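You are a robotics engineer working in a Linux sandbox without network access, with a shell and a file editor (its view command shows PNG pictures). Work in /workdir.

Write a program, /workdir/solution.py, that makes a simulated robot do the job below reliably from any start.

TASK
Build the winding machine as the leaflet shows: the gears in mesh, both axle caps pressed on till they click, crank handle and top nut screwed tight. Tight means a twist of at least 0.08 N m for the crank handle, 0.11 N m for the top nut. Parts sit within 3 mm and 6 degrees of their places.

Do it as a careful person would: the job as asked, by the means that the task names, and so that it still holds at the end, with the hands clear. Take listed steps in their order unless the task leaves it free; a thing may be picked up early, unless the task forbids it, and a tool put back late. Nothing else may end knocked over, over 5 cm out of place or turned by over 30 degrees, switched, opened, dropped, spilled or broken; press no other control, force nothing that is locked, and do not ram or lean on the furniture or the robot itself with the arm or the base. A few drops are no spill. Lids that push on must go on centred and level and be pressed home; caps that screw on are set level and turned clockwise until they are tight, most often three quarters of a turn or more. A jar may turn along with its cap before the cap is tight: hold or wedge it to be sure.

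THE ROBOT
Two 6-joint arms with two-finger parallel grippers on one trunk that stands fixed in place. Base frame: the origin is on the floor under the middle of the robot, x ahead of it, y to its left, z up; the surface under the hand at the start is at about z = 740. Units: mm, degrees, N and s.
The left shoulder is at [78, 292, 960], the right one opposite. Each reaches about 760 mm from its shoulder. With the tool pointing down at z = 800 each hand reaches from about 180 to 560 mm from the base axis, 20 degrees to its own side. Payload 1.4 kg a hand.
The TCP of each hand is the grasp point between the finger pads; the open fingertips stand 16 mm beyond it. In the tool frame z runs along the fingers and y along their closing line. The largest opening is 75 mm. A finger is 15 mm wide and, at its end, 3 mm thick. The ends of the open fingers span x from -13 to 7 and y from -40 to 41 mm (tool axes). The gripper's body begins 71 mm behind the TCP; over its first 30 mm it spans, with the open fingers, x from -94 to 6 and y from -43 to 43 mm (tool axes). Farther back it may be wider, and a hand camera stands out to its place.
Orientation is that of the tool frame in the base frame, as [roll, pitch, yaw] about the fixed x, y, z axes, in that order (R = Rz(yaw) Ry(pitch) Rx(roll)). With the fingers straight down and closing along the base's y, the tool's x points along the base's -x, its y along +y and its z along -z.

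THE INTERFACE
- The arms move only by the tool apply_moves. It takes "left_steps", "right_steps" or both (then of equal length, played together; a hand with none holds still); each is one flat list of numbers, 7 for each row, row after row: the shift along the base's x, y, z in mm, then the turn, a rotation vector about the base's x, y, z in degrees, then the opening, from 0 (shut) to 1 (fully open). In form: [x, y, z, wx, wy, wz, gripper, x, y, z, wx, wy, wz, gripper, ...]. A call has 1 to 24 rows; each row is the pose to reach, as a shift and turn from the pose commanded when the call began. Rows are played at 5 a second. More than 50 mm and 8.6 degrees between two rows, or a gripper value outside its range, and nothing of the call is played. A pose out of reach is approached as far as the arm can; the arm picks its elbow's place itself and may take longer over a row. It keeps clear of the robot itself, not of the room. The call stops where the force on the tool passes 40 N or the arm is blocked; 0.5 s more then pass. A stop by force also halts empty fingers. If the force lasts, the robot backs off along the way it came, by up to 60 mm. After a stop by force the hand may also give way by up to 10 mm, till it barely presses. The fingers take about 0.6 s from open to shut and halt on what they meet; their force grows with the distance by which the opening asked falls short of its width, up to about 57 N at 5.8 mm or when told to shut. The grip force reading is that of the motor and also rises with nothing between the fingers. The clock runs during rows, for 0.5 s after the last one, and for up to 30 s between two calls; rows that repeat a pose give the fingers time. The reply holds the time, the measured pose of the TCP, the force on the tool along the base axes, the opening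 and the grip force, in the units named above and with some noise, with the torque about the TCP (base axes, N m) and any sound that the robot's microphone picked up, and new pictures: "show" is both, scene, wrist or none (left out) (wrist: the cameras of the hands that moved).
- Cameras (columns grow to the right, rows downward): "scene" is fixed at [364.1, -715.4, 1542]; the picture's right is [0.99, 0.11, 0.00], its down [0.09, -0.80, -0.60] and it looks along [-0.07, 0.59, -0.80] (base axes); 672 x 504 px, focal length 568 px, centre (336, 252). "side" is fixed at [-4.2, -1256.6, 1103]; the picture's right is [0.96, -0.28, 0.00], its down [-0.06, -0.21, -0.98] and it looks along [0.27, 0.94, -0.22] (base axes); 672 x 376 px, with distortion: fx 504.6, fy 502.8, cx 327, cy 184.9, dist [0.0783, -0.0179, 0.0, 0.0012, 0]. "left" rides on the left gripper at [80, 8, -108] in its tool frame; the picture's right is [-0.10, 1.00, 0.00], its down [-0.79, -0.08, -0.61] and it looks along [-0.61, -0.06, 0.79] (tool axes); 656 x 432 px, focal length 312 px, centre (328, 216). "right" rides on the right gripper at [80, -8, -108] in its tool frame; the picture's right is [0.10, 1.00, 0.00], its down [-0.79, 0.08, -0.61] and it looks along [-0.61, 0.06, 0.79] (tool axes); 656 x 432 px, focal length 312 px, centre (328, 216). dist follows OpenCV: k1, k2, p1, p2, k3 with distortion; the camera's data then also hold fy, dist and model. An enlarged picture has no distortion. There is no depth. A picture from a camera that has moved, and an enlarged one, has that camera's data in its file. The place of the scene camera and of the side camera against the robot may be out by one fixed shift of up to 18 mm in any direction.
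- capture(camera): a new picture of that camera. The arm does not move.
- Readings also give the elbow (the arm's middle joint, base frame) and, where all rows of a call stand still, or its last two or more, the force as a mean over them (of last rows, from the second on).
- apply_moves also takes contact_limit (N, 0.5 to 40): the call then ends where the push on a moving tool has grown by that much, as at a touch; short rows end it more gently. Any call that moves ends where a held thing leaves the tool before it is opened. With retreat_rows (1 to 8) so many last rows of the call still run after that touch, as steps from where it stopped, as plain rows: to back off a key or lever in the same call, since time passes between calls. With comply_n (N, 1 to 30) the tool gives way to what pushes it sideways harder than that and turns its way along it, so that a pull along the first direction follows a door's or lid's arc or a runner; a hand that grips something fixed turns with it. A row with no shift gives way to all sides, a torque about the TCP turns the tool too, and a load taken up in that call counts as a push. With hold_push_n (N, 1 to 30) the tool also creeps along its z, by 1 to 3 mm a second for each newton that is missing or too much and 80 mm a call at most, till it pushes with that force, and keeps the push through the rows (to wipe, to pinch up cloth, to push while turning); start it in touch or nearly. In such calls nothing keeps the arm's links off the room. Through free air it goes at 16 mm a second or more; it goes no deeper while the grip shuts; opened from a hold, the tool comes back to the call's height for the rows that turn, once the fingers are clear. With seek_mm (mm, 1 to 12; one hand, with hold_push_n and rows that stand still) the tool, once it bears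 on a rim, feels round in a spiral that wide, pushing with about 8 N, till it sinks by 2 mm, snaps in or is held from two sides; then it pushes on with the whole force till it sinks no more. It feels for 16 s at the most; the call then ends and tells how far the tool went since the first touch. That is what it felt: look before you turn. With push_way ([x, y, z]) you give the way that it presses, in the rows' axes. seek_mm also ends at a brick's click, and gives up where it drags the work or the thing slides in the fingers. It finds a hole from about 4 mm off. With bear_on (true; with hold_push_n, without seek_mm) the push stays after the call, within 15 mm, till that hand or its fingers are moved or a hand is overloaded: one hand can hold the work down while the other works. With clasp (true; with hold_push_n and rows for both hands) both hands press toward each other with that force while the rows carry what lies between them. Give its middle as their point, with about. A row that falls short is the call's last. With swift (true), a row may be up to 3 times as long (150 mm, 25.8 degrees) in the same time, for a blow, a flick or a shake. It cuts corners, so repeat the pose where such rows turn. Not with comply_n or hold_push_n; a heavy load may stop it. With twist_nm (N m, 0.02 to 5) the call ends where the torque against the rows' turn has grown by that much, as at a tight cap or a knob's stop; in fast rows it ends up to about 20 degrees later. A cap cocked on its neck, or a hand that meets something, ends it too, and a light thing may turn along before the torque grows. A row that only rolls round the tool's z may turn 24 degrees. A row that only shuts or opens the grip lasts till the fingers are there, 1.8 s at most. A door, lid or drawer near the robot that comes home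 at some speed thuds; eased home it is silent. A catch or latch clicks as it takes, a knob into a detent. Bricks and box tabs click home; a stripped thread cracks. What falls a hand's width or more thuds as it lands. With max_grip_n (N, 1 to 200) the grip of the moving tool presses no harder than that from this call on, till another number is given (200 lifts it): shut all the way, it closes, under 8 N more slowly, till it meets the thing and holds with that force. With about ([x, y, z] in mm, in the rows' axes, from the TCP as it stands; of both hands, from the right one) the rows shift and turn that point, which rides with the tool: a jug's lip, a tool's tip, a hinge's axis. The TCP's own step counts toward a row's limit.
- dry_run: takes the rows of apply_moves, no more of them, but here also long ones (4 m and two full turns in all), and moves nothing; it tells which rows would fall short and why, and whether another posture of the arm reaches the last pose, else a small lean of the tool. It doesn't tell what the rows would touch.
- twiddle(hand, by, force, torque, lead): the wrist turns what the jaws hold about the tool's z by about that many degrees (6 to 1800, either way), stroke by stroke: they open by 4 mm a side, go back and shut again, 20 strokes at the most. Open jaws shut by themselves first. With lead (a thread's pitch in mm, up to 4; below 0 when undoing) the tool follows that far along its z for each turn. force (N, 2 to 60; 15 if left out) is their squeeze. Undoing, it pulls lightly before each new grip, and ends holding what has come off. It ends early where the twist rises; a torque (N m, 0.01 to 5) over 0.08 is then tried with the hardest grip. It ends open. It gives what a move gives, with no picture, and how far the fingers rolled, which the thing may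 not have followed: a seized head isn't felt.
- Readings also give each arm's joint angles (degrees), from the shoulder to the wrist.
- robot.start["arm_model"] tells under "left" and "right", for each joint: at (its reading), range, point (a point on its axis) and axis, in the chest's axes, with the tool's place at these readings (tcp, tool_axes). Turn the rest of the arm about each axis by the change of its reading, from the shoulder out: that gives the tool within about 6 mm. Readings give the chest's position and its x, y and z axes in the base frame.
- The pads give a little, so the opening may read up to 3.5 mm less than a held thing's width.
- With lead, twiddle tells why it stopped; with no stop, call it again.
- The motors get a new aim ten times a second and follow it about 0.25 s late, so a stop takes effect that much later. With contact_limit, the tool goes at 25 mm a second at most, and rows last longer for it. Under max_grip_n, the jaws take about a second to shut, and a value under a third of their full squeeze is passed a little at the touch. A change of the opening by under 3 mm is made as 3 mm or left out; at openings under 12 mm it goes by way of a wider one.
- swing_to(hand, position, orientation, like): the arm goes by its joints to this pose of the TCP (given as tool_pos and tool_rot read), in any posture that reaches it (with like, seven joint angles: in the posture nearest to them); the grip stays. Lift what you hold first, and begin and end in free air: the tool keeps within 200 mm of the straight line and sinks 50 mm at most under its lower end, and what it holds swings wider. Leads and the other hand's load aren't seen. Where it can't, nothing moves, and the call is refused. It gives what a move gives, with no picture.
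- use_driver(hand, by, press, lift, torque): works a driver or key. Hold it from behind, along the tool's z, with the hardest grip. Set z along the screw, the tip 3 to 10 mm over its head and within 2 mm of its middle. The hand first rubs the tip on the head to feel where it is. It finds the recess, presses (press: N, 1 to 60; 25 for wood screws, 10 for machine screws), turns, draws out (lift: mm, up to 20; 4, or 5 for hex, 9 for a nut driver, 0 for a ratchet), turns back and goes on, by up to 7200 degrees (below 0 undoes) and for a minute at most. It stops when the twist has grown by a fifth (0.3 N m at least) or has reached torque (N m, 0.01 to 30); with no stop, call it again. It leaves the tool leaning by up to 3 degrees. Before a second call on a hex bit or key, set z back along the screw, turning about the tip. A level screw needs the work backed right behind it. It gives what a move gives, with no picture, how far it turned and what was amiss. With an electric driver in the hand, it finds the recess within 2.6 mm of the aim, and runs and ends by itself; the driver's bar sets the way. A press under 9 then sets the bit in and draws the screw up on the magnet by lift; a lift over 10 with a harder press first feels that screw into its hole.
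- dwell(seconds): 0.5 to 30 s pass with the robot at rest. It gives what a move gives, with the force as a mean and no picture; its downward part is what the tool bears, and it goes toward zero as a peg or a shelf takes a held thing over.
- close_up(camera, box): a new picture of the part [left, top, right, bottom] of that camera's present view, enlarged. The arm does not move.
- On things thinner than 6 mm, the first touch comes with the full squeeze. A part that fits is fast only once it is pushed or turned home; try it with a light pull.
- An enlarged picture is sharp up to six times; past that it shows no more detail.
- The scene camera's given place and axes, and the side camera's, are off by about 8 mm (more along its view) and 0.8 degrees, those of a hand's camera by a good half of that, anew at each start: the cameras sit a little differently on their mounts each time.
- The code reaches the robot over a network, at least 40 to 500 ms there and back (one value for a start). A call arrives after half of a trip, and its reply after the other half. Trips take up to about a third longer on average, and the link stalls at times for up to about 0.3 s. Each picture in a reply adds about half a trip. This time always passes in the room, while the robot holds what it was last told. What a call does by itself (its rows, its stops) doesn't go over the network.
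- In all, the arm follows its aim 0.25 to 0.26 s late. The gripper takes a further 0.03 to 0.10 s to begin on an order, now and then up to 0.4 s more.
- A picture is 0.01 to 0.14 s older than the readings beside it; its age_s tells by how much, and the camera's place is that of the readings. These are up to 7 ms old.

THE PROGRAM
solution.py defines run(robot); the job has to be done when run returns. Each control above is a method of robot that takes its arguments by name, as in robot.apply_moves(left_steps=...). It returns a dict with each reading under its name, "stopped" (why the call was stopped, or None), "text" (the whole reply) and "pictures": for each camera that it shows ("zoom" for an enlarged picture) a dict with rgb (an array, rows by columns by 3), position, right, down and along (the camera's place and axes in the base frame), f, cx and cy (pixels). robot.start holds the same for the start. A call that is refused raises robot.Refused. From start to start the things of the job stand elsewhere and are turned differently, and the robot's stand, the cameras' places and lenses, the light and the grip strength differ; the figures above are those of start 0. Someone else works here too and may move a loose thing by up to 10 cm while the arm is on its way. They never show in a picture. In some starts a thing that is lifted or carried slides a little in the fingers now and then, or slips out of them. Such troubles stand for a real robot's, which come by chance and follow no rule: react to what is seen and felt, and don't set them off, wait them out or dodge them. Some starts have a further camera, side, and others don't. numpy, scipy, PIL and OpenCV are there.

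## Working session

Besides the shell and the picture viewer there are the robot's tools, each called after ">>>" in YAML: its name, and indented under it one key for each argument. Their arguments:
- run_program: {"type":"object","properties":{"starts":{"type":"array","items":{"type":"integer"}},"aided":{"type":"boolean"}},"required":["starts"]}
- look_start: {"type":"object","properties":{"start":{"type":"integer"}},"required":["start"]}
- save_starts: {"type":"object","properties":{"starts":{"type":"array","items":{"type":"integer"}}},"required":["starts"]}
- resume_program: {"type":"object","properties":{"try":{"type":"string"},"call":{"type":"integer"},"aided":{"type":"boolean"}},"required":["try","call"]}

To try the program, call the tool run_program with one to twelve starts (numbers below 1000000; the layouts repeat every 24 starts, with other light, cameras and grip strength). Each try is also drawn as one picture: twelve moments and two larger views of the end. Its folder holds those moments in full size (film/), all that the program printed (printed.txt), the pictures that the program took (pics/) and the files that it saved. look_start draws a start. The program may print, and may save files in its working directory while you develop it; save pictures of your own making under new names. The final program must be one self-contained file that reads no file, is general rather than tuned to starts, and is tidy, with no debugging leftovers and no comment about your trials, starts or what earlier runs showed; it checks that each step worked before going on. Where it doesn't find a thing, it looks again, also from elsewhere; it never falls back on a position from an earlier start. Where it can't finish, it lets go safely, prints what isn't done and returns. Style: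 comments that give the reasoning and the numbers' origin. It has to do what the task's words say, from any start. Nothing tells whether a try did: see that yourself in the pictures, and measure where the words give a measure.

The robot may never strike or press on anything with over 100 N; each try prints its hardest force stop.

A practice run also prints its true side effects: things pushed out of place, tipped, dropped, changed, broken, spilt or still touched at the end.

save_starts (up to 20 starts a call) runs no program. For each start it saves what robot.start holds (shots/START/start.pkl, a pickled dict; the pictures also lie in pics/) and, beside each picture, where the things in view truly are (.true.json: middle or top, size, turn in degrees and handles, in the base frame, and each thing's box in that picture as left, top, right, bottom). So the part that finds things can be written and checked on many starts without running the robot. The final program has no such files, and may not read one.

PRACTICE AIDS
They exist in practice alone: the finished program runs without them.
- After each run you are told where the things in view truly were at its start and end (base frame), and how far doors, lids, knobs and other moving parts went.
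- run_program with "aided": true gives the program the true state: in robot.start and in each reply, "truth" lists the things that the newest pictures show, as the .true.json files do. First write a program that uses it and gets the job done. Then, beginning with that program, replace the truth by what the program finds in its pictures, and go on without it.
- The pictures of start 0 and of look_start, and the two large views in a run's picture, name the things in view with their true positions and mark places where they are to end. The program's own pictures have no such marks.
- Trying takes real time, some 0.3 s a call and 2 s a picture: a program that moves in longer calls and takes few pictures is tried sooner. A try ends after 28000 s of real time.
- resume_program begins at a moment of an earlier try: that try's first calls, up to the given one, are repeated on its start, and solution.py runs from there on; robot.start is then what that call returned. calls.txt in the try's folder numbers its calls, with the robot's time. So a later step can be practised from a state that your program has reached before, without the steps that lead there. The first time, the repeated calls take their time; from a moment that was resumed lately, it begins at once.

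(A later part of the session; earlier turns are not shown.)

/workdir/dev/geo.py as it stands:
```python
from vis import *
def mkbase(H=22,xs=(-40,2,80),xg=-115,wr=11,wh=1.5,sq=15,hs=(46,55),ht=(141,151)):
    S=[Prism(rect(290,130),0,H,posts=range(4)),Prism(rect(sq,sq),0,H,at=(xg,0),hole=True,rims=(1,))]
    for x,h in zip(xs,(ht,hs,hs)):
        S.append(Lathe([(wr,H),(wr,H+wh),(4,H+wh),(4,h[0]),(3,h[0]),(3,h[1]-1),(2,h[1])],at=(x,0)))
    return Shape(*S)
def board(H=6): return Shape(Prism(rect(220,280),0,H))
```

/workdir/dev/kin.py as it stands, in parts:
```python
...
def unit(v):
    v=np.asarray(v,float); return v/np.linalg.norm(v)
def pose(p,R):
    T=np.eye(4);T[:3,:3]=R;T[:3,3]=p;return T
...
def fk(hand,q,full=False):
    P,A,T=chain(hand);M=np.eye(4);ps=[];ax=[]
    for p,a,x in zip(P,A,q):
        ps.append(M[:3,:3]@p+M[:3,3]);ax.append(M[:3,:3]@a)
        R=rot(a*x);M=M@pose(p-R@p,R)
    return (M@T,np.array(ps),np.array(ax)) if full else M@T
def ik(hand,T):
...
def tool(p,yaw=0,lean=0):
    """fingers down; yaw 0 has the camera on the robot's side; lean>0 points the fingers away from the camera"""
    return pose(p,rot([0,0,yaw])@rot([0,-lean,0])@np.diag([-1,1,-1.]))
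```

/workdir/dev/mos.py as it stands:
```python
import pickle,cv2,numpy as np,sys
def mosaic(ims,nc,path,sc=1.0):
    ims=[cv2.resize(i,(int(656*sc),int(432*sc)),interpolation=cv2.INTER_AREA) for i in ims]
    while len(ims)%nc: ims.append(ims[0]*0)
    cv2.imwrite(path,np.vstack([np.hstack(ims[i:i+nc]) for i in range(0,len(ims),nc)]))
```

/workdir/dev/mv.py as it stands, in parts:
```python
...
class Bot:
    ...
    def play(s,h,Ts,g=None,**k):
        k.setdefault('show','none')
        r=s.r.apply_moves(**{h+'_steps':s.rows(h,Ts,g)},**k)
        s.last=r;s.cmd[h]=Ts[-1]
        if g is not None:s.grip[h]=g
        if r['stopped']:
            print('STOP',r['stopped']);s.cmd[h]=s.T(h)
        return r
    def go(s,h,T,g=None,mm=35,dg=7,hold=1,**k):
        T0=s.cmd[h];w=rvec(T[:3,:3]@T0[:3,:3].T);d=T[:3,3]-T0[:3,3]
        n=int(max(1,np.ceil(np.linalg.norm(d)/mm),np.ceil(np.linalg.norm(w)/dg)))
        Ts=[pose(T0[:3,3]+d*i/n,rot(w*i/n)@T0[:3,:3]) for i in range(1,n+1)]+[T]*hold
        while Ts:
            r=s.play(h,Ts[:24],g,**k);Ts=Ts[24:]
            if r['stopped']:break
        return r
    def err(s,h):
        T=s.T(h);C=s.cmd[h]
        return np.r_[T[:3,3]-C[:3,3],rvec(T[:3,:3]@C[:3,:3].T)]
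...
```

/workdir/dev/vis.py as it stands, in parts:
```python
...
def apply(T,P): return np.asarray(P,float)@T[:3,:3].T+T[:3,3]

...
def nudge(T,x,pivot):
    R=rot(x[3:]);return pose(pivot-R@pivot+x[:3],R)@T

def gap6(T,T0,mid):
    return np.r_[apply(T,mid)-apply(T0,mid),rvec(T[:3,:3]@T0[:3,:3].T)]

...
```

View /workdir/v/a.png

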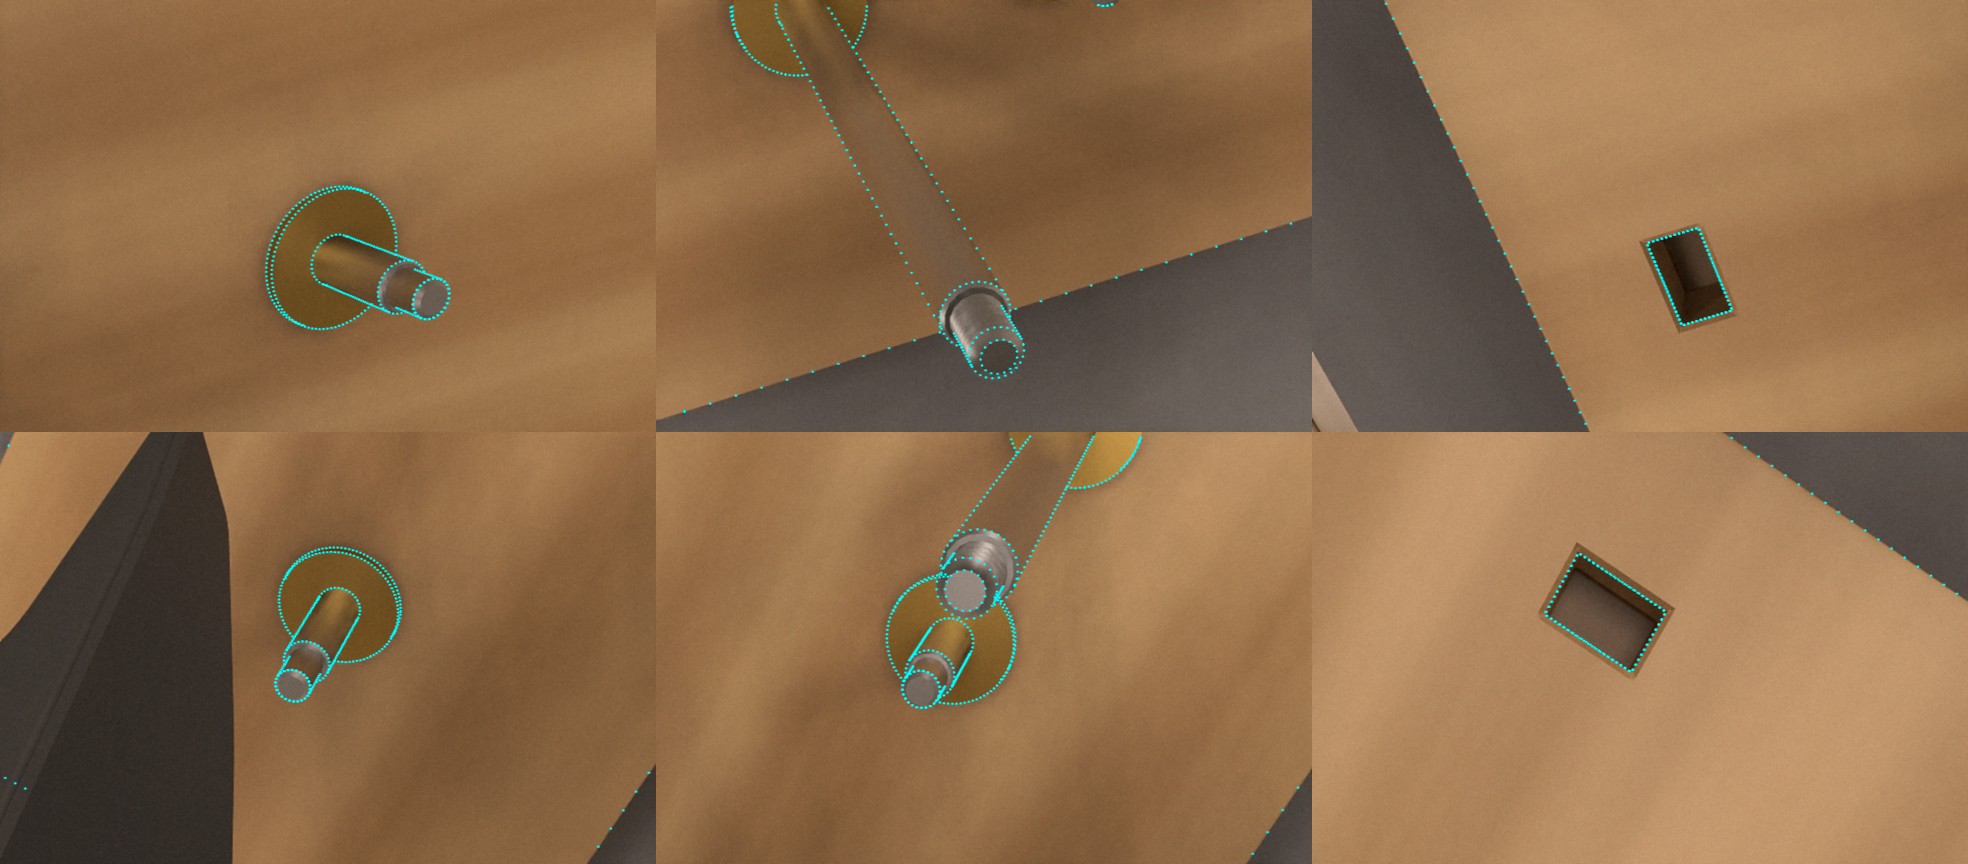

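```bash
cd /workdir; cat > t.py <<'E'
import sys;sys.path.insert(0,'dev')
from ba import *
from scipy.optimize import least_squares
C=pickle.load(open('cal13.pkl','rb'))
def grav(h,q):
    T,P,A=fk(h,q,True)
    W=P[5]
    ms=[(0.5,(P[1]+P[2])/2,1),(0.7,(P[2]+P[3])/2,2),(0.35,(P[3]+W)/2,3),(0.9,W+T[:3,2]*60+T[:3,0]*5,5)]
    return np.array([sum(A[j]@np.cross(c-P[j],[0,0,-9.81*m]) for m,c,k in ms if k>=j)/1000 for j in range(6)])
for h in SIDE:
    D=[c for c in C if c[0]==h and c[5]>.74]
    Tr=[pose(c[3][h+'_tool_pos'],Rot.from_euler('xyz',c[3][h+'_tool_rot'],degrees=True).as_matrix()) for c in D]
    Xs=[inv(t)@c[2] for t,c in zip(Tr,D)]
    X=pose(np.mean([x[:3,3] for x in Xs],0),Rot.from_matrix([x[:3,:3] for x in Xs]).mean().as_matrix())
    print(h,'X scatter',np.std([gap6(x,X,np.zeros(3)) for x in Xs],0))
    Q=np.array([ik(h,c[2]@inv(X)) for c in D]);G=np.array([grav(h,q) for q in Q]);Qc=np.array([ik(h,c[4]) for c in D])
    W0=pose([384,-54,740],rot([0,0,-1]))
    E=np.array([ik(h,W0@inv(c[1])@inv(X)) for c in D])-Q
    print(np.c_[Q,E,G[:,1:]][:22])
    def res(x,mode):
        W=nudge(W0,np.r_[x[0:3],0,0,x[3]],W0[:3,3]);X2=X@pose(x[4:7],rot(x[7:10]));r=[]
        for c,q,g,qc in zip(D,Q,G,Qc):
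            qq=q+x[10:16]+(mode>0)*x[16:22]*g+(mode>1)*x[22:28]*np.clip((qc-q)*3,-1,1)+(mode>2)*x[28:34]*np.tanh(g*10)
            T=fk(h,qq);Tt=W@inv(c[1])@inv(X2)
            r.append(gap6(Tt,T,np.zeros(3))*[1,1,1,5,5,5])
        return np.r_[np.concatenate(r),x[:4]/[.5,.5,.5,.5],x[4:7]/4,x[7:10]/.5,x[10:]/5]
    for mode in range(4):
        s=least_squares(res,np.zeros(34),args=(mode,));r=s.fun[:6*len(D)].reshape(-1,6)/[1,1,1,5,5,5]
        print(mode,r.std(0),'\n  W',s.x[:4],'X',s.x[4:10],'\n  off',s.x[10:16],'g',s.x[16:22],'bl',s.x[22:28],'gs',s.x[28:])
E
python3 t.py
```

```text
left X scatter [0.62 0.38 0.24 0.04 0.06 0.03]
[[ 44.15  40.49  52.21  81.47  86.45 -13.1   -0.95   0.95  -2.16   3.2   -0.91  -2.02   7.68   3.98   0.09   0.02  -0.  ]
 [ 37.24  36.42  69.54  65.33  73.37 -68.04  -0.87   1.23  -2.42   3.98  -0.48  -2.5    7.52   4.14   0.18   0.11   0.  ]
 [ 41.33  29.19  80.94  61.59  81.33 -43.6   -1.05   1.06  -2.28   3.88  -0.73  -2.33   6.87   4.09   0.16   0.05  -0.  ]
 [ 45.08  29.52  73.07  69.61  86.2   47.99  -0.99   1.76  -3.29   3.53  -1.03  -2.18   6.91   4.11   0.15   0.07  -0.01]
 [ 61.21  37.92  63.62  72.4  104.17 -36.16  -1.02   0.04  -0.12   2.11  -1.17  -2.02   7.56   4.06   0.1   -0.15   0.01]
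 [ 65.66  50.57  48.31  76.63 109.95 -67.68  -1.08  -0.47   1.13   1.37  -0.94  -2.03   8.43   4.03   0.08  -0.22   0.01]
 [ 47.14  35.33  59.48  80.71  91.85 -45.78  -0.54   1.32  -2.47   3.51  -0.62  -2.06   7.28   3.98   0.07  -0.05   0.  ]
 [ 45.68  16.76  92.39  53.68  90.99 -16.89  -0.45   1.03  -2.13   3.75  -0.73  -2.26   5.93   4.29   0.35  -0.02   0.  ]
 [ 39.66  38.86  65.65  73.27  76.86  74.86  -0.82   1.73  -3.6    3.5   -0.75  -2.24   7.57   4.     0.04   0.16  -0.  ]
 [ 44.42  43.37  55.42  75.3   83.32  77.31  -1.2    1.52  -3.14   3.22  -1.08  -2.31   7.98   4.07   0.12   0.1   -0.01]
 [ 50.67  45.3   46.09  83.54  94.61  72.28  -1.22   1.42  -2.58   2.59  -1.38  -2.22   8.02   3.97   0.1   -0.    -0.  ]
 [ 46.17  17.82  95.38  57.33  90.03  10.49  -0.78   0.44  -1.18   2.74  -1.09  -2.21   5.82   4.08   0.17   0.01  -0.  ]
 [ 40.38  19.27  89.18  57.02  80.04   1.22  -0.55   0.76  -1.99   3.42  -0.74  -2.02   6.11   4.23   0.28   0.09  -0.01]
 [ 46.26  42.56  51.47  76.08  86.56 -62.74  -1.05   1.14  -2.26   3.54  -0.96  -2.26   7.96   4.11   0.21  -0.01   0.01]
 [ 40.2   30.03  78.82  62.16  74.3  -77.59  -1.05   1.01  -2.05   3.87  -0.53  -2.72   6.99   4.14   0.19   0.1    0.  ]
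 [ 56.08  43.87  52.57  76.71  99.4   -9.44  -0.95   0.36  -0.78   2.36  -1.24  -2.05   7.99   4.04   0.11  -0.09   0.01]
 [ 54.06  44.31  50.81  80.22  99.1   84.77  -0.89   1.31  -2.46   2.6   -1.05  -2.36   8.     4.02   0.1   -0.04  -0.  ]
 [ 52.76  29.98  78.06  61.21 101.39  61.89  -0.67   1.23  -1.88   2.57  -1.33  -2.14   7.02   4.17   0.22  -0.07  -0.  ]
 [ 36.19   0.27 118.35  36.13  79.93 -20.6   -0.89   0.3   -1.54   3.81  -1.    -2.61   4.37   4.35   0.52   0.07   0.  ]
 [ 40.06  35.24  63.67  75.47  79.8  -55.7   -1.37   0.56  -1.57   3.11  -1.12  -2.43   7.34   4.05   0.1    0.06  -0.  ]
 [ 52.88  46.67  47.85  80.88  96.01 -91.52  -1.26   0.34  -0.73   2.4   -0.92  -2.23   8.16   4.01   0.11  -0.1    0.  ]]
0 [0.95 1.07 0.91 0.29 0.15 0.22] 
  W [-0.16  0.11 -0.23  0.37] X [-2.25  2.45 -3.55  0.17 -0.34 -0.14] 
  off [-1.05  0.98 -1.02  1.97 -0.78 -1.86] g [0. 0. 0. 0. 0. 0.] bl [0. 0. 0. 0. 0. 0.] gs [0. 0. 0. 0. 0. 0.]
1 [0.89 1.11 0.83 0.22 0.13 0.22] 
  W [-0.22  0.17 -0.2   0.41] X [-2.23  0.65 -1.4   0.19 -0.32 -0.13] 
  off [-1.05  0.36 -2.78  2.34 -0.8  -1.83] g [0.   0.07 0.3  1.49 1.35 1.7 ] bl [0. 0. 0. 0. 0. 0.] gs [0. 0. 0. 0. 0. 0.]
2 [0.5  0.7  0.78 0.16 0.07 0.09] 
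  W [-0.11  0.01 -0.09  0.6 ] X [-2.21  1.87 -2.34  0.19 -0.3  -0.12] 
  off [-1.04  0.06 -2.29  2.13 -0.76 -1.61] g [-0.    0.12  0.24  1.11  1.05 -2.08] bl [-0.25 -0.09 -0.02 -0.07 -0.14 -0.04] gs [0. 0. 0. 0. 0. 0.]
3 [0.51 0.68 0.78 0.16 0.07 0.08] 
  W [-0.1  -0.01 -0.08  0.61] X [-2.2   1.86 -2.29  0.18 -0.3  -0.12] 
  off [-1.04  0.02 -1.25  2.12 -0.77 -1.6 ] g [ 0.    0.12  0.29  1.05 -0.1  -0.08] bl [-0.25 -0.09 -0.01 -0.07 -0.14 -0.04] gs [ 0.    0.02 -1.25  0.03  0.18 -0.85]
right X scatter [0.41 0.49 0.15 0.06 0.06 0.04]
[[ 38.48  37.18  63.63  83.45  91.85 -39.65  -0.58  -0.36  -1.51   0.65   0.01   1.25   7.27   3.82  -0.13  -0.05  -0.  ]
 [ 38.7   24.82  87.53  65.46  96.18 -55.04  -0.47  -0.55  -1.26   1.16   0.02   1.21   6.33   3.94   0.02  -0.09   0.  ]
 [ 40.93  29.33  79.42  68.36  96.19 -92.88  -0.29  -0.04  -1.95   1.35  -0.15   1.38   6.8    4.01   0.07  -0.1    0.  ]
 [ 41.05  22.57  83.88  69.02  94.7   95.11   0.4   -1.42   0.2    0.77   0.6    1.84   6.25   4.06   0.11   0.    -0.  ]
 [ 38.48  34.63  64.42  83.87  93.45  24.12   0.14  -1.14  -0.2    0.27   0.65   1.44   7.08   3.84  -0.11  -0.01   0.  ]
 [ 44.92  24.46  80.2   72.68  98.46  67.16   0.31  -1.32   0.2    0.79   0.44   1.91   6.36   4.     0.04  -0.04   0.  ]
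 [ 51.55  41.03  66.1   81.86 109.12 -60.09  -0.15   0.29  -2.24   1.01  -0.12   1.66   7.47   3.73  -0.22  -0.21   0.  ]
 [ 19.87  26.6   80.78  73.49  71.28 -81.35  -1.04  -0.06  -1.75   1.25  -0.14   0.46   6.48   3.93  -0.03   0.13  -0.  ]
 [ 35.94  34.26  62.51  81.61  89.68 -81.54  -0.48   0.91  -3.56   2.06  -0.13   0.89   7.17   3.96   0.03  -0.04   0.  ]
 [ 32.38  14.28  97.03  59.09  83.86 -11.51  -0.29  -1.45  -0.09   0.81   0.56   0.84   5.51   4.1    0.18   0.05  -0.  ]
 [ 32.7   33.4   64.01  81.19  88.63 -97.7   -0.32   0.84  -3.51   2.05  -0.17   1.13   7.11   3.97   0.04  -0.03   0.  ]
 [ 46.64  22.95  88.1   68.18  96.76  79.94   0.5   -1.25  -0.02   1.01   0.57   2.08   6.16   3.94   0.01  -0.02   0.  ]
 [ 47.48  27.83  78.61  70.86 105.17 -85.94  -0.09   0.06  -1.96   1.35  -0.15   1.62   6.67   4.01   0.06  -0.18   0.  ]
 [ 35.47  31.68  72.61  78.72  86.64  70.95   0.15  -1.54   0.28   0.29   0.54   1.44   6.87   3.88  -0.08   0.07   0.  ]
 [ 32.97  37.5   63.06  83.84  83.82  17.82  -0.17  -1.12  -0.34   0.27   0.67   1.29   7.28   3.81  -0.14   0.07  -0.  ]
 [ 35.24  24.3   82.8   70.47  90.69  77.53   0.22  -1.5    0.22   0.76   0.51   1.77   6.34   4.     0.05   0.04  -0.  ]
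 [ 52.02  24.62  81.19  74.78 100.65  96.64   0.56  -0.84  -0.69   1.31   0.22   2.24   6.32   3.95  -0.01  -0.05  -0.  ]
 [ 37.27  36.41  61.64  82.34  91.01 -41.19  -0.21  -0.29  -1.69   0.96   0.31   1.13   7.28   3.9   -0.04  -0.04   0.  ]
 [ 40.37  18.76  94.97  60.91  97.34  75.24   0.4   -1.67   0.45   0.88   0.45   2.01   5.84   4.01   0.11  -0.03  -0.  ]
 [ 20.97  15.87  95.84  58.32  74.85 -56.59  -1.07  -1.03  -0.53   0.93  -0.24   0.34   5.68   4.12   0.2    0.1    0.  ]
 [ 28.9   34.07  71.62  73.84  80.17  70.86  -0.23  -1.93   0.85   0.1    0.58   1.4    7.14   3.95  -0.     0.13  -0.  ]]
0 [0.46 0.72 0.67 0.14 0.19 0.18] 
  W [ 0.01 -0.05 -0.12  0.33] X [-2.46  4.39 -9.22 -0.31 -0.17 -0.01] 
  off [-0.05 -0.48  1.2  -1.36  0.19  1.04] g [0. 0. 0. 0. 0. 0.] bl [0. 0. 0. 0. 0. 0.] gs [0. 0. 0. 0. 0. 0.]
1 [0.47 0.72 0.58 0.13 0.14 0.18] 
  W [ 0.05 -0.03 -0.1   0.36] X [-2.52  3.26 -7.89 -0.28 -0.17 -0.01] 
  off [-0.05 -0.36  3.32 -0.96  0.2   1.01] g [ 0.   -0.02 -0.64  1.79  0.6   1.  ] bl [0. 0. 0. 0. 0. 0.] gs [0. 0. 0. 0. 0. 0.]
2 [0.39 0.53 0.58 0.12 0.1  0.1 ] 
  W [ 0.17  0.05 -0.02  0.41] X [-2.69  4.24 -9.46 -0.3  -0.16  0.  ] 
  off [-0.03 -0.65  2.31 -1.29  0.22  0.96] g [ 0.    0.04 -0.32  1.32  0.15 -0.02] bl [-0.16 -0.07 -0.08 -0.08 -0.1  -0.09] gs [0. 0. 0. 0. 0. 0.]
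3 [0.3  0.53 0.59 0.12 0.1  0.1 ] 
  W [ 0.14  0.05 -0.01  0.34] X [-2.69  4.19 -9.48 -0.29 -0.17  0.  ] 
  off [-0.02 -0.23  1.42 -1.3   0.22  1.04] g [-0.    0.01 -0.45 -1.01  0.59 -0.02] bl [-0.16 -0.06 -0.08 -0.08 -0.1  -0.1 ] gs [-0.   -0.23  1.42  0.41 -0.06 -0.2 ]
```

```bash
cd /workdir; cat > solution.py <<'E'
import sys;sys.path.insert(0,'/workdir/dev')
from mv import *
import time
def run(robot):
    b=Bot(robot);H=[];t0=time.time()
    b.go('left',tool([250,420,960]))
    h='right'
    for p in ([300,-330,900],[430,-60,930]):
        b.go(h,tool(p,0,10),hold=2)
        r=robot.swing_to(hand=h,position=p,orientation=list(Rot.from_matrix(tool(p,0,10)[:3,:3]).as_euler('xyz',degrees=True)));b.last=r
        print(b.err(h),r['time_s'])
        q0=ik(h,b.cmd[h]);D=np.array([.33,1.1,.9,.7,.9,1.])
        for sg in ([1,1,1,1,1,1],[1,-1,1,-1,1,-1]):
            q=q0.copy()
            for a in list(range(1,7))+list(range(5,-7,-1))+list(range(-5,1)):
                qn=q0+D*sg*a*.4
                b.play(h,[fk(h,(q+qn)/2),fk(h,qn),fk(h,qn)]);q=qn
                H.append((q,b.T(h),b.q(h),b.last['right_force'],b.last['right_wrist_torque'],b.last['time_s']))
        for i in range(3):
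            b.last=robot.dwell(seconds=2);print(b.T(h)[:3,3])
    print(time.time()-t0)
    pickle.dump(H,open('hyst.pkl','wb'))
E
```

```text
(no output)
```

>>> run_program:
  starts: [13,8]
  aided: true

```text
start 13: the program ran to its end; ended at 137 s after 107 calls; force stops 0; side effects: none; picture: runs/009_start13/film.png
truly, at the start (base frame, mm): machine base middle [384.0, -54.0, 816.0], turned -1.0 degrees; large gear middle [478.0, -255.0, 757.0], turned 177.0 degrees; idler gear middle [275.0, -346.0, 757.0], turned -11.0 degrees; spindle gear middle [266.0, -227.0, 780.0], turned -68.0 degrees; yarn plate middle [366.0, 186.0, 754.0], turned -43.0 degrees; winding core middle [575.0, 349.0, 770.0], turned -83.0 degrees; yarn guide middle [462.0, 314.0, 801.0], turned -2.0 degrees; axle cap middle [396.0, -436.0, 750.0], turned 167.0 degrees; axle cap middle [440.0, -366.0, 753.0], turned -93.0 degrees; crank handle middle [555.0, -417.0, 749.0], turned 165.0 degrees; top nut middle [267.0, 229.0, 754.0], turned 136.0 degrees; machine parts board middle [400.0, 256.0, 751.0], turned -92.0 degrees; gear board middle [395.0, -318.0, 749.0], turned -94.0 degrees; machine leaflet middle [659.0, -14.0, 873.0], turned -89.0 degrees
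truly, at the end (base frame, mm): machine base middle [384.0, -54.0, 816.0], turned -1.0 degrees; large gear middle [478.0, -255.0, 757.0], turned 177.0 degrees; idler gear middle [275.0, -346.0, 757.0], turned -11.0 degrees; spindle gear middle [266.0, -227.0, 780.0], turned -68.0 degrees; yarn plate middle [366.0, 186.0, 754.0], turned -43.0 degrees; winding core middle [575.0, 349.0, 770.0], turned -83.0 degrees; yarn guide middle [462.0, 314.0, 801.0], turned -2.0 degrees; axle cap middle [396.0, -436.0, 750.0], turned 167.0 degrees; axle cap middle [440.0, -366.0, 753.0], turned -93.0 degrees; crank handle middle [555.0, -417.0, 749.0], turned 165.0 degrees; top nut middle [267.0, 229.0, 754.0], turned 136.0 degrees; machine leaflet middle [659.0, -14.0, 873.0], turned -89.0 degrees; machine parts board middle [400.0, 256.0, 751.0], turned -92.0 degrees; gear board middle [395.0, -318.0, 749.0], turned -94.0 degrees
[-1.7  -0.7  -0.5  -0.39  0.9  -0.87] 5.8
[ 300.5 -328.8  899.1]
[ 300.3 -328.8  899. ]
[ 300.2 -328.7  898.9]
[-1.3   0.1   5.1   0.99 -0.39  0.78] 73.3
[429.5 -58.2 926.8]
[429.3 -58.1 926.8]
[429.1 -58.1 926.7]
55.91504192352295

start 8: the program ran to its end; ended at 151 s after 107 calls; force stops 0; side effects: none; picture: runs/009_start8/film.png
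truly, at the start (base frame, mm): machine base middle [395.0, -118.0, 816.0], turned -9.0 degrees; large gear middle [476.0, -304.0, 757.0], turned -35.0 degrees; idler gear middle [338.0, -274.0, 757.0], turned -14.0 degrees; spindle gear middle [467.0, -486.0, 778.0], turned -57.0 degrees; yarn plate middle [374.0, 187.0, 754.0], turned -106.0 degrees; winding core middle [573.0, 281.0, 770.0], turned 117.0 degrees; yarn guide middle [441.0, 285.0, 801.0], turned 10.0 degrees; axle cap middle [271.0, -336.0, 750.0], turned 118.0 degrees; axle cap middle [567.0, -427.0, 750.0], turned -132.0 degrees; crank handle middle [241.0, -409.0, 749.0], turned -180.0 degrees; top nut middle [260.0, 196.0, 754.0], turned 105.0 degrees; machine parts board middle [392.0, 215.0, 751.0], turned -80.0 degrees; gear board middle [419.0, -362.0, 749.0], turned -89.0 degrees; machine leaflet middle [678.0, -62.0, 873.0], turned -91.0 degrees
truly, at the end (base frame, mm): machine base middle [395.0, -118.0, 816.0], turned -9.0 degrees; large gear middle [476.0, -304.0, 757.0], turned -35.0 degrees; idler gear middle [338.0, -274.0, 757.0], turned -14.0 degrees; spindle gear middle [467.0, -486.0, 778.0], turned -57.0 degrees; yarn plate middle [374.0, 187.0, 754.0], turned -106.0 degrees; winding core middle [573.0, 281.0, 770.0], turned 117.0 degrees; yarn guide middle [441.0, 285.0, 801.0], turned 10.0 degrees; axle cap middle [271.0, -336.0, 750.0], turned 118.0 degrees; axle cap middle [567.0, -427.0, 750.0], turned -132.0 degrees; crank handle middle [241.0, -409.0, 749.0], turned -180.0 degrees; top nut middle [260.0, 196.0, 754.0], turned 105.0 degrees; machine leaflet middle [678.0, -62.0, 873.0], turned -91.0 degrees; machine parts board middle [392.0, 215.0, 751.0], turned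 -80.0 degrees; gear board middle [419.0, -362.0, 749.0], turned -89.0 degrees
[ 1.   -0.9  -0.2  -0.78  1.1  -0.63] 5.9
[ 299.9 -327.4  898.9]
[ 299.8 -327.4  898.9]
[ 299.6 -327.4  898.8]
[-1.3  -0.9   4.9   1.08 -0.4   0.59] 80.5
[428.6 -57.9 925.2]
[428.4 -58.  925.1]
[428.3 -58.  925.1]
60.50081777572632
```

```bash
cd /workdir; cat > dev/plot.py <<'E'
import cv2,numpy as np
def plot(series,w=320,h=240,title=''):
    im=np.full((h,w,3),255,np.uint8);A=np.vstack([np.c_[x,y] for x,y in series]);lo,hi=A.min(0),A.max(0)+1e-9
    f=lambda P:((P-lo)/(hi-lo)*[w-20,-(h-40)]+[10,h-20]).astype(np.int32)
    for v in (0,):
        cv2.polylines(im,[f(np.array([[lo[0],v],[hi[0],v]]))],0,(200,200,200))
    for i,(x,y) in enumerate(series):
        c=[(255,0,0),(0,0,255),(0,150,0),(200,0,200),(0,150,200),(0,0,0)][i%6];P=f(np.c_[x,y]);cv2.polylines(im,[P],0,c,1,cv2.LINE_AA)
        for p in P: cv2.circle(im,tuple(p),2,c,-1)
    cv2.putText(im,f'{title} y {lo[1]:.2f}..{hi[1]:.2f} x {lo[0]:.1f}..{hi[0]:.1f}',(3,12),0,.4,(0,0,0))
    return im
E
cat > t.py <<'E'
import sys;sys.path.insert(0,'dev')
from mv import *
from plot import *
rows=[]
for r in ('009_start13','009_start8'):
    H=pickle.load(open(f'runs/{r}/hyst.pkl','rb'));h='right'
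    U=np.array([x[0] for x in H]);Q=np.array([ik(h,x[1]) for x in H]);tau=[]
    for x,q in zip(H,Q):
        T,P,A=fk(h,q,True);tau.append((A*np.cross(T[:3,3]-P,x[3])).sum(1)/1000+A@x[4])
    tau=np.array(tau)
    rows.append(np.hstack([plot([((U[k:k+48,j]-U[k+47,j]),(Q-U)[k:k+48,j]) for k in (0,48)],title=f'e{j}') for j in range(6)]))
    rows.append(np.hstack([plot([((Q-U)[k:k+48,j],tau[k:k+48,j]) for k in (0,48)],title=f'tau{j}') for j in range(6)]))
    for k in (0,48): print(np.array([np.polyfit((Q-U)[k:k+48,j],tau[k:k+48,j],1) for j in range(6)]).T)
cv2.imwrite('v/a.png',np.vstack(rows))
E
python3 t.py; cat runs/009*/printed.txt
```

```text
[[ 0.61  0.06  1.11 -0.59 -0.09  0.09]
 [ 0.02  0.07 -0.05  0.    0.02 -0.  ]]
[[ 0.54 -0.01  1.05 -1.13  0.01  0.17]
 [ 0.04  0.29  0.16  0.15 -0.   -0.02]]
[[ 0.57 -0.03  1.16 -0.65 -0.11  0.07]
 [ 0.03  0.13 -0.11  0.03 -0.02  0.01]]
[[ 0.59 -0.03  1.52 -1.01  0.01  0.17]
 [ 0.01  0.11 -0.14 -0.04  0.01 -0.  ]]
[-1.7  -0.7  -0.5  -0.39  0.9  -0.87] 5.8
[ 300.5 -328.8  899.1]
[ 300.3 -328.8  899. ]
[ 300.2 -328.7  898.9]
[-1.3   0.1   5.1   0.99 -0.39  0.78] 73.3
[429.5 -58.2 926.8]
[429.3 -58.1 926.8]
[429.1 -58.1 926.7]
55.91504192352295
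[ 1.   -0.9  -0.2  -0.78  1.1  -0.63] 5.9
[ 299.9 -327.4  898.9]
[ 299.8 -327.4  898.9]
[ 299.6 -327.4  898.8]
[-1.3  -0.9   4.9   1.08 -0.4   0.59] 80.5
[428.6 -57.9 925.2]
[428.4 -58.  925.1]
[428.3 -58.  925.1]
60.50081777572632
```

View /workdir/v/a.png

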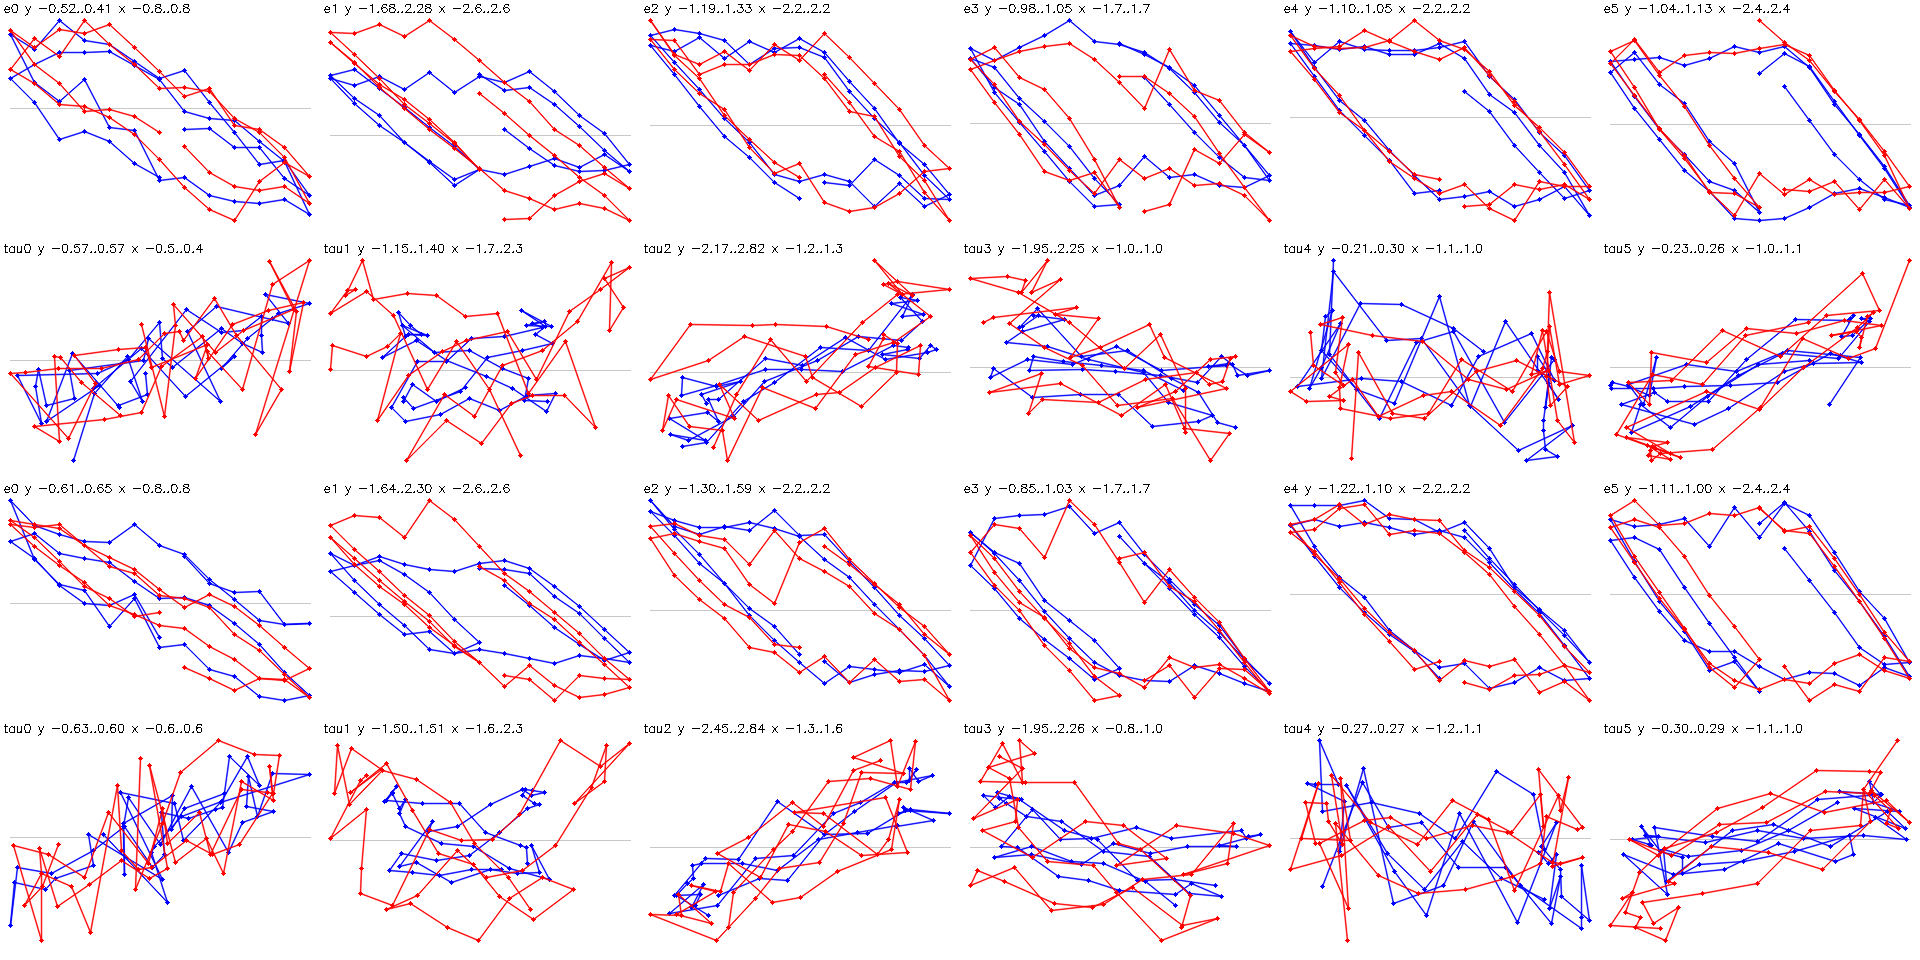

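```bash
cd /workdir; cat > t.py <<'E'
import sys;sys.path.insert(0,'dev')
from ba import *
L=pickle.load(open('runs/008_start13/log.pkl','rb'))
F=[l for l in L if l['tag']=='fing' and l['cam']=='left']
ims=[]
for l in (F[0],F[2]):
    print(l['read']['left_finger_gap'])
    im=(255*(l['pic']['rgb'][140:432,100:600,::-1]/255.)**.55).astype(np.uint8)
    im=cv2.resize(im,None,fx=3,fy=3,interpolation=cv2.INTER_CUBIC)
    for x in range(100,600,50): cv2.putText(im,str(x),((x-100)*3,12),0,.45,(0,0,255));cv2.line(im,((x-100)*3,0),((x-100)*3,8),(0,0,255))
    ims.append(im)
cv2.imwrite('v/a.png',np.vstack(ims))
print([l['read'][l['cam']+'_finger_gap'] for l in L if l['tag']=='fing'])
E
python3 t.py
```

```text
74.9
23.0
[74.9, 45.0, 23.0, 0.0, 74.9, 45.0, 23.0, 0.0]
```

View /workdir/v/a.png

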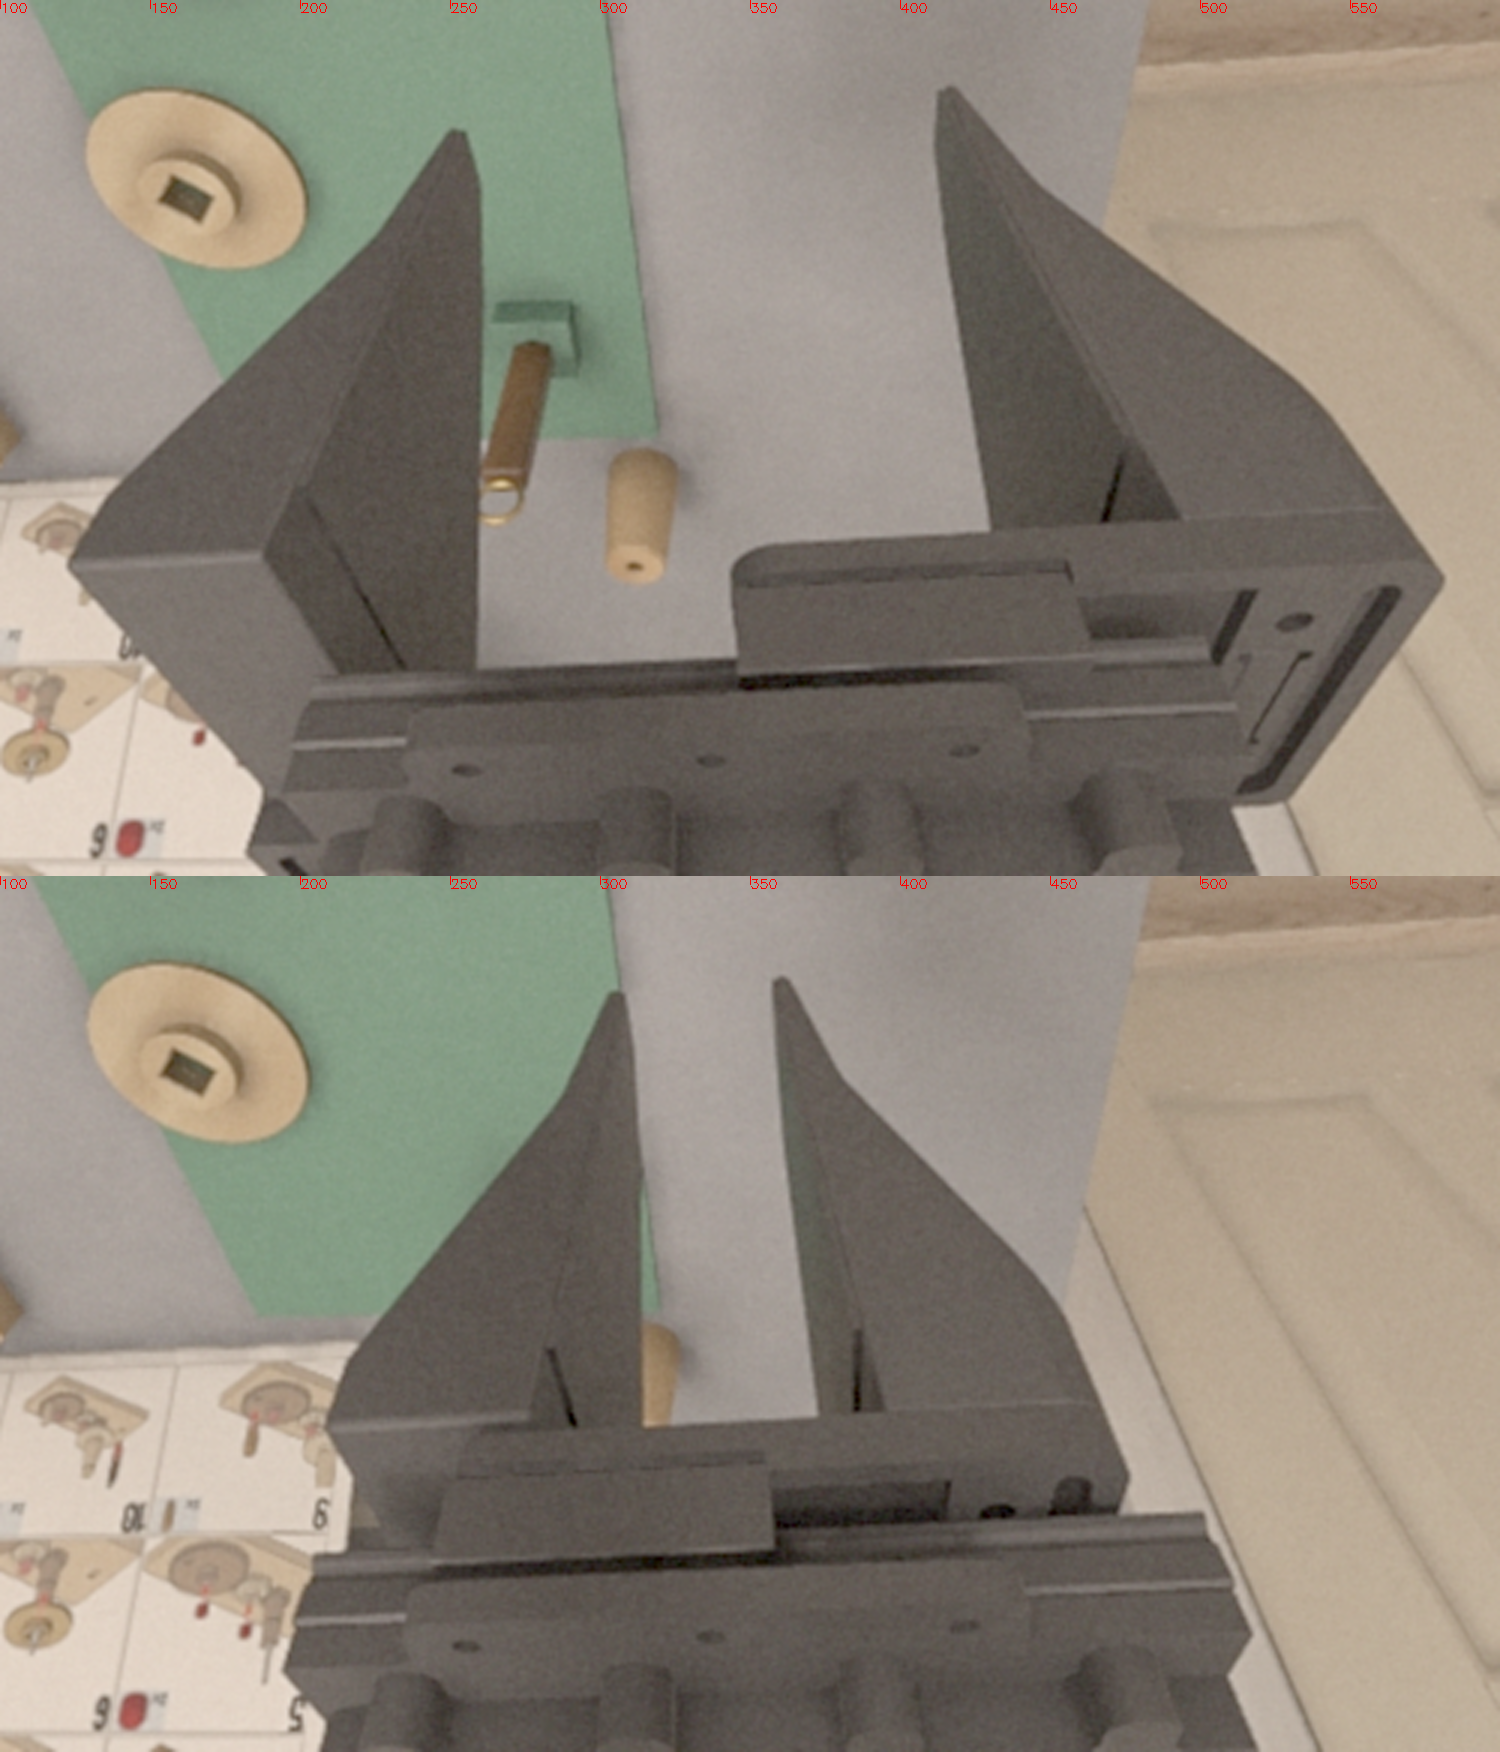

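```bash
cd /workdir; cat > t.py <<'E'
import sys;sys.path.insert(0,'dev')
from ba import *
from mos import *
from scipy.optimize import least_squares
L=pickle.load(open('runs/008_start13/log.pkl','rb'))
def X0(h):
    s=SIDE[h];r=unit([-.098*s,.995,0]);a=unit([-.609,-.06*s,.791]);d=unit(np.cross(a,r));r=np.cross(d,a)
    return pose([79.6,7.85*s,-108.5],np.array([r,d,a]).T)
obs={'to':[(451,131),(955,86),(612,992),(786,977)],'ti':[(466,133),(939,90),(625,993),(773,981)],'ko':[(378,237),(1040,185),(560,1098),(845,1080)],
'sh':[(108,497),(1310,390),(350,1362),(1050,1292)],'co':[(70,563),(1385,505),(327,1422),(1097,1402)],'k1':[(479,180),(934,150),(634,1045),(774,1035)],'fi':[(300,487),(1130,440),(547,1345),(863,1325)],'fc':[(263,552),(1183,520),(530,1407),(885,1408)]}
X=X0('left');I=inv(X)
for k,o in obs.items():
    def res(p):
        r=[]
        for (u,v),(g,s) in zip(o,[(74.9,-1),(74.9,1),(23,-1),(23,1)]):
            P=apply(I,[p[0],s*(p[1]+g/2),p[2]]);r+=list(311.6*P[:2]/P[2]+[328,216]-[100+u/3,140+(v%876)/3])
        return r
    s=least_squares(res,[0,0,0]);print(k,s.x,s.fun)
E
python3 t.py
```

```text
to [-2.84  5.05 32.  ] [-2.02 -0.24 -7.03  0.82 -7.02  0.6  -1.55  0.17]
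ti [-4.14  2.87 33.29] [-1.9  -0.44 -6.66  0.84 -6.68  0.77 -1.52  0.12]
ko [-4.67 11.48  4.49] [-2.34  0.46 -7.86  0.84 -7.69  1.1  -1.67 -0.86]
sh [  0.81  26.3  -44.34] [-0.15 -4.03 -1.67  6.21 -4.46 -5.22 -1.35  3.05]
co [ -2.91  28.63 -52.7 ] [-1.82  3.53 -7.27 -2.21 -8.05  4.6  -2.13 -3.95]
k1 [-14.39   2.49  31.81] [-1.5   1.13 -6.23 -0.91 -6.34  0.96 -1.55  0.08]
fi [ -2.94   7.06 -43.35] [-2.71  0.26 -9.2  -1.02 -9.17  1.5  -1.9   1.1 ]
fc [ -2.12   7.77 -53.06] [ -3.89   3.11 -12.19  -3.54 -10.75   5.34  -2.03  -2.36]
```

```bash
cd /workdir; cat >> t.py <<'E'
def res(x):
    I=inv(X@pose(x[:3],rot(x[3:6])));r=[]
    for i,(k,o) in enumerate(obs.items()):
        p=x[6+3*i:9+3*i]
        for (u,v),(g,s) in zip(o,[(74.9,-1),(74.9,1),(23,-1),(23,1)]):
            P=apply(I,[p[0],s*(p[1]+g/2),p[2]]);r+=list(311.6*P[:2]/P[2]+[328,216]-[100+u/3,140+(v%876)/3])
    return np.r_[r,x[:3]/4,x[3:6]/.5]
s=least_squares(res,np.zeros(30),loss='soft_l1');print(s.x[:6]);print(dict(zip(obs,s.x[6:].reshape(-1,3))));print(s.fun)
E
python3 t.py | tail -6
```

```text
fc [ -2.12   7.77 -53.06] [ -3.89   3.11 -12.19  -3.54 -10.75   5.34  -2.03  -2.36]
[-2.03  0.14  0.11 -0.03 -0.2  -0.46]
{'to': array([ 4.72,  2.26, 19.11]), 'ti': array([ 3.49,  0.31, 20.41]), 'ko': array([ 2.53,  8.29, -5.24]), 'sh': array([  8.55,  21.92, -49.61]), 'co': array([  3.11,  24.71, -56.67]), 'k1': array([-5.96,  0.01, 19.25]), 'fi': array([  3.2 ,   4.6 , -48.19]), 'fc': array([  3.24,   5.33, -56.96])}
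[-0.19 -1.02 -0.22  0.89 -0.23 -0.2  -0.04  0.27 -0.06 -1.23  0.06  0.83  0.02 -0.03  0.02  0.14 -0.33 -0.49 -0.59  1.23 -0.47  0.22 -0.15 -0.53  0.42 -8.61  9.2   4.36
  3.52 -9.59  0.41  0.98  0.88  1.06  2.5  -1.09  0.7   2.55 -0.03 -3.28  0.21  0.36  0.19 -0.87  0.01  0.22 -0.07  0.1  -0.22 -1.17 -0.52 -0.38 -0.56  0.42 -0.16  1.39
 -0.44  2.25 -3.56 -1.86 -1.3   4.96 -0.31 -1.18 -0.51  0.04  0.03 -0.07 -0.39 -0.92]
```

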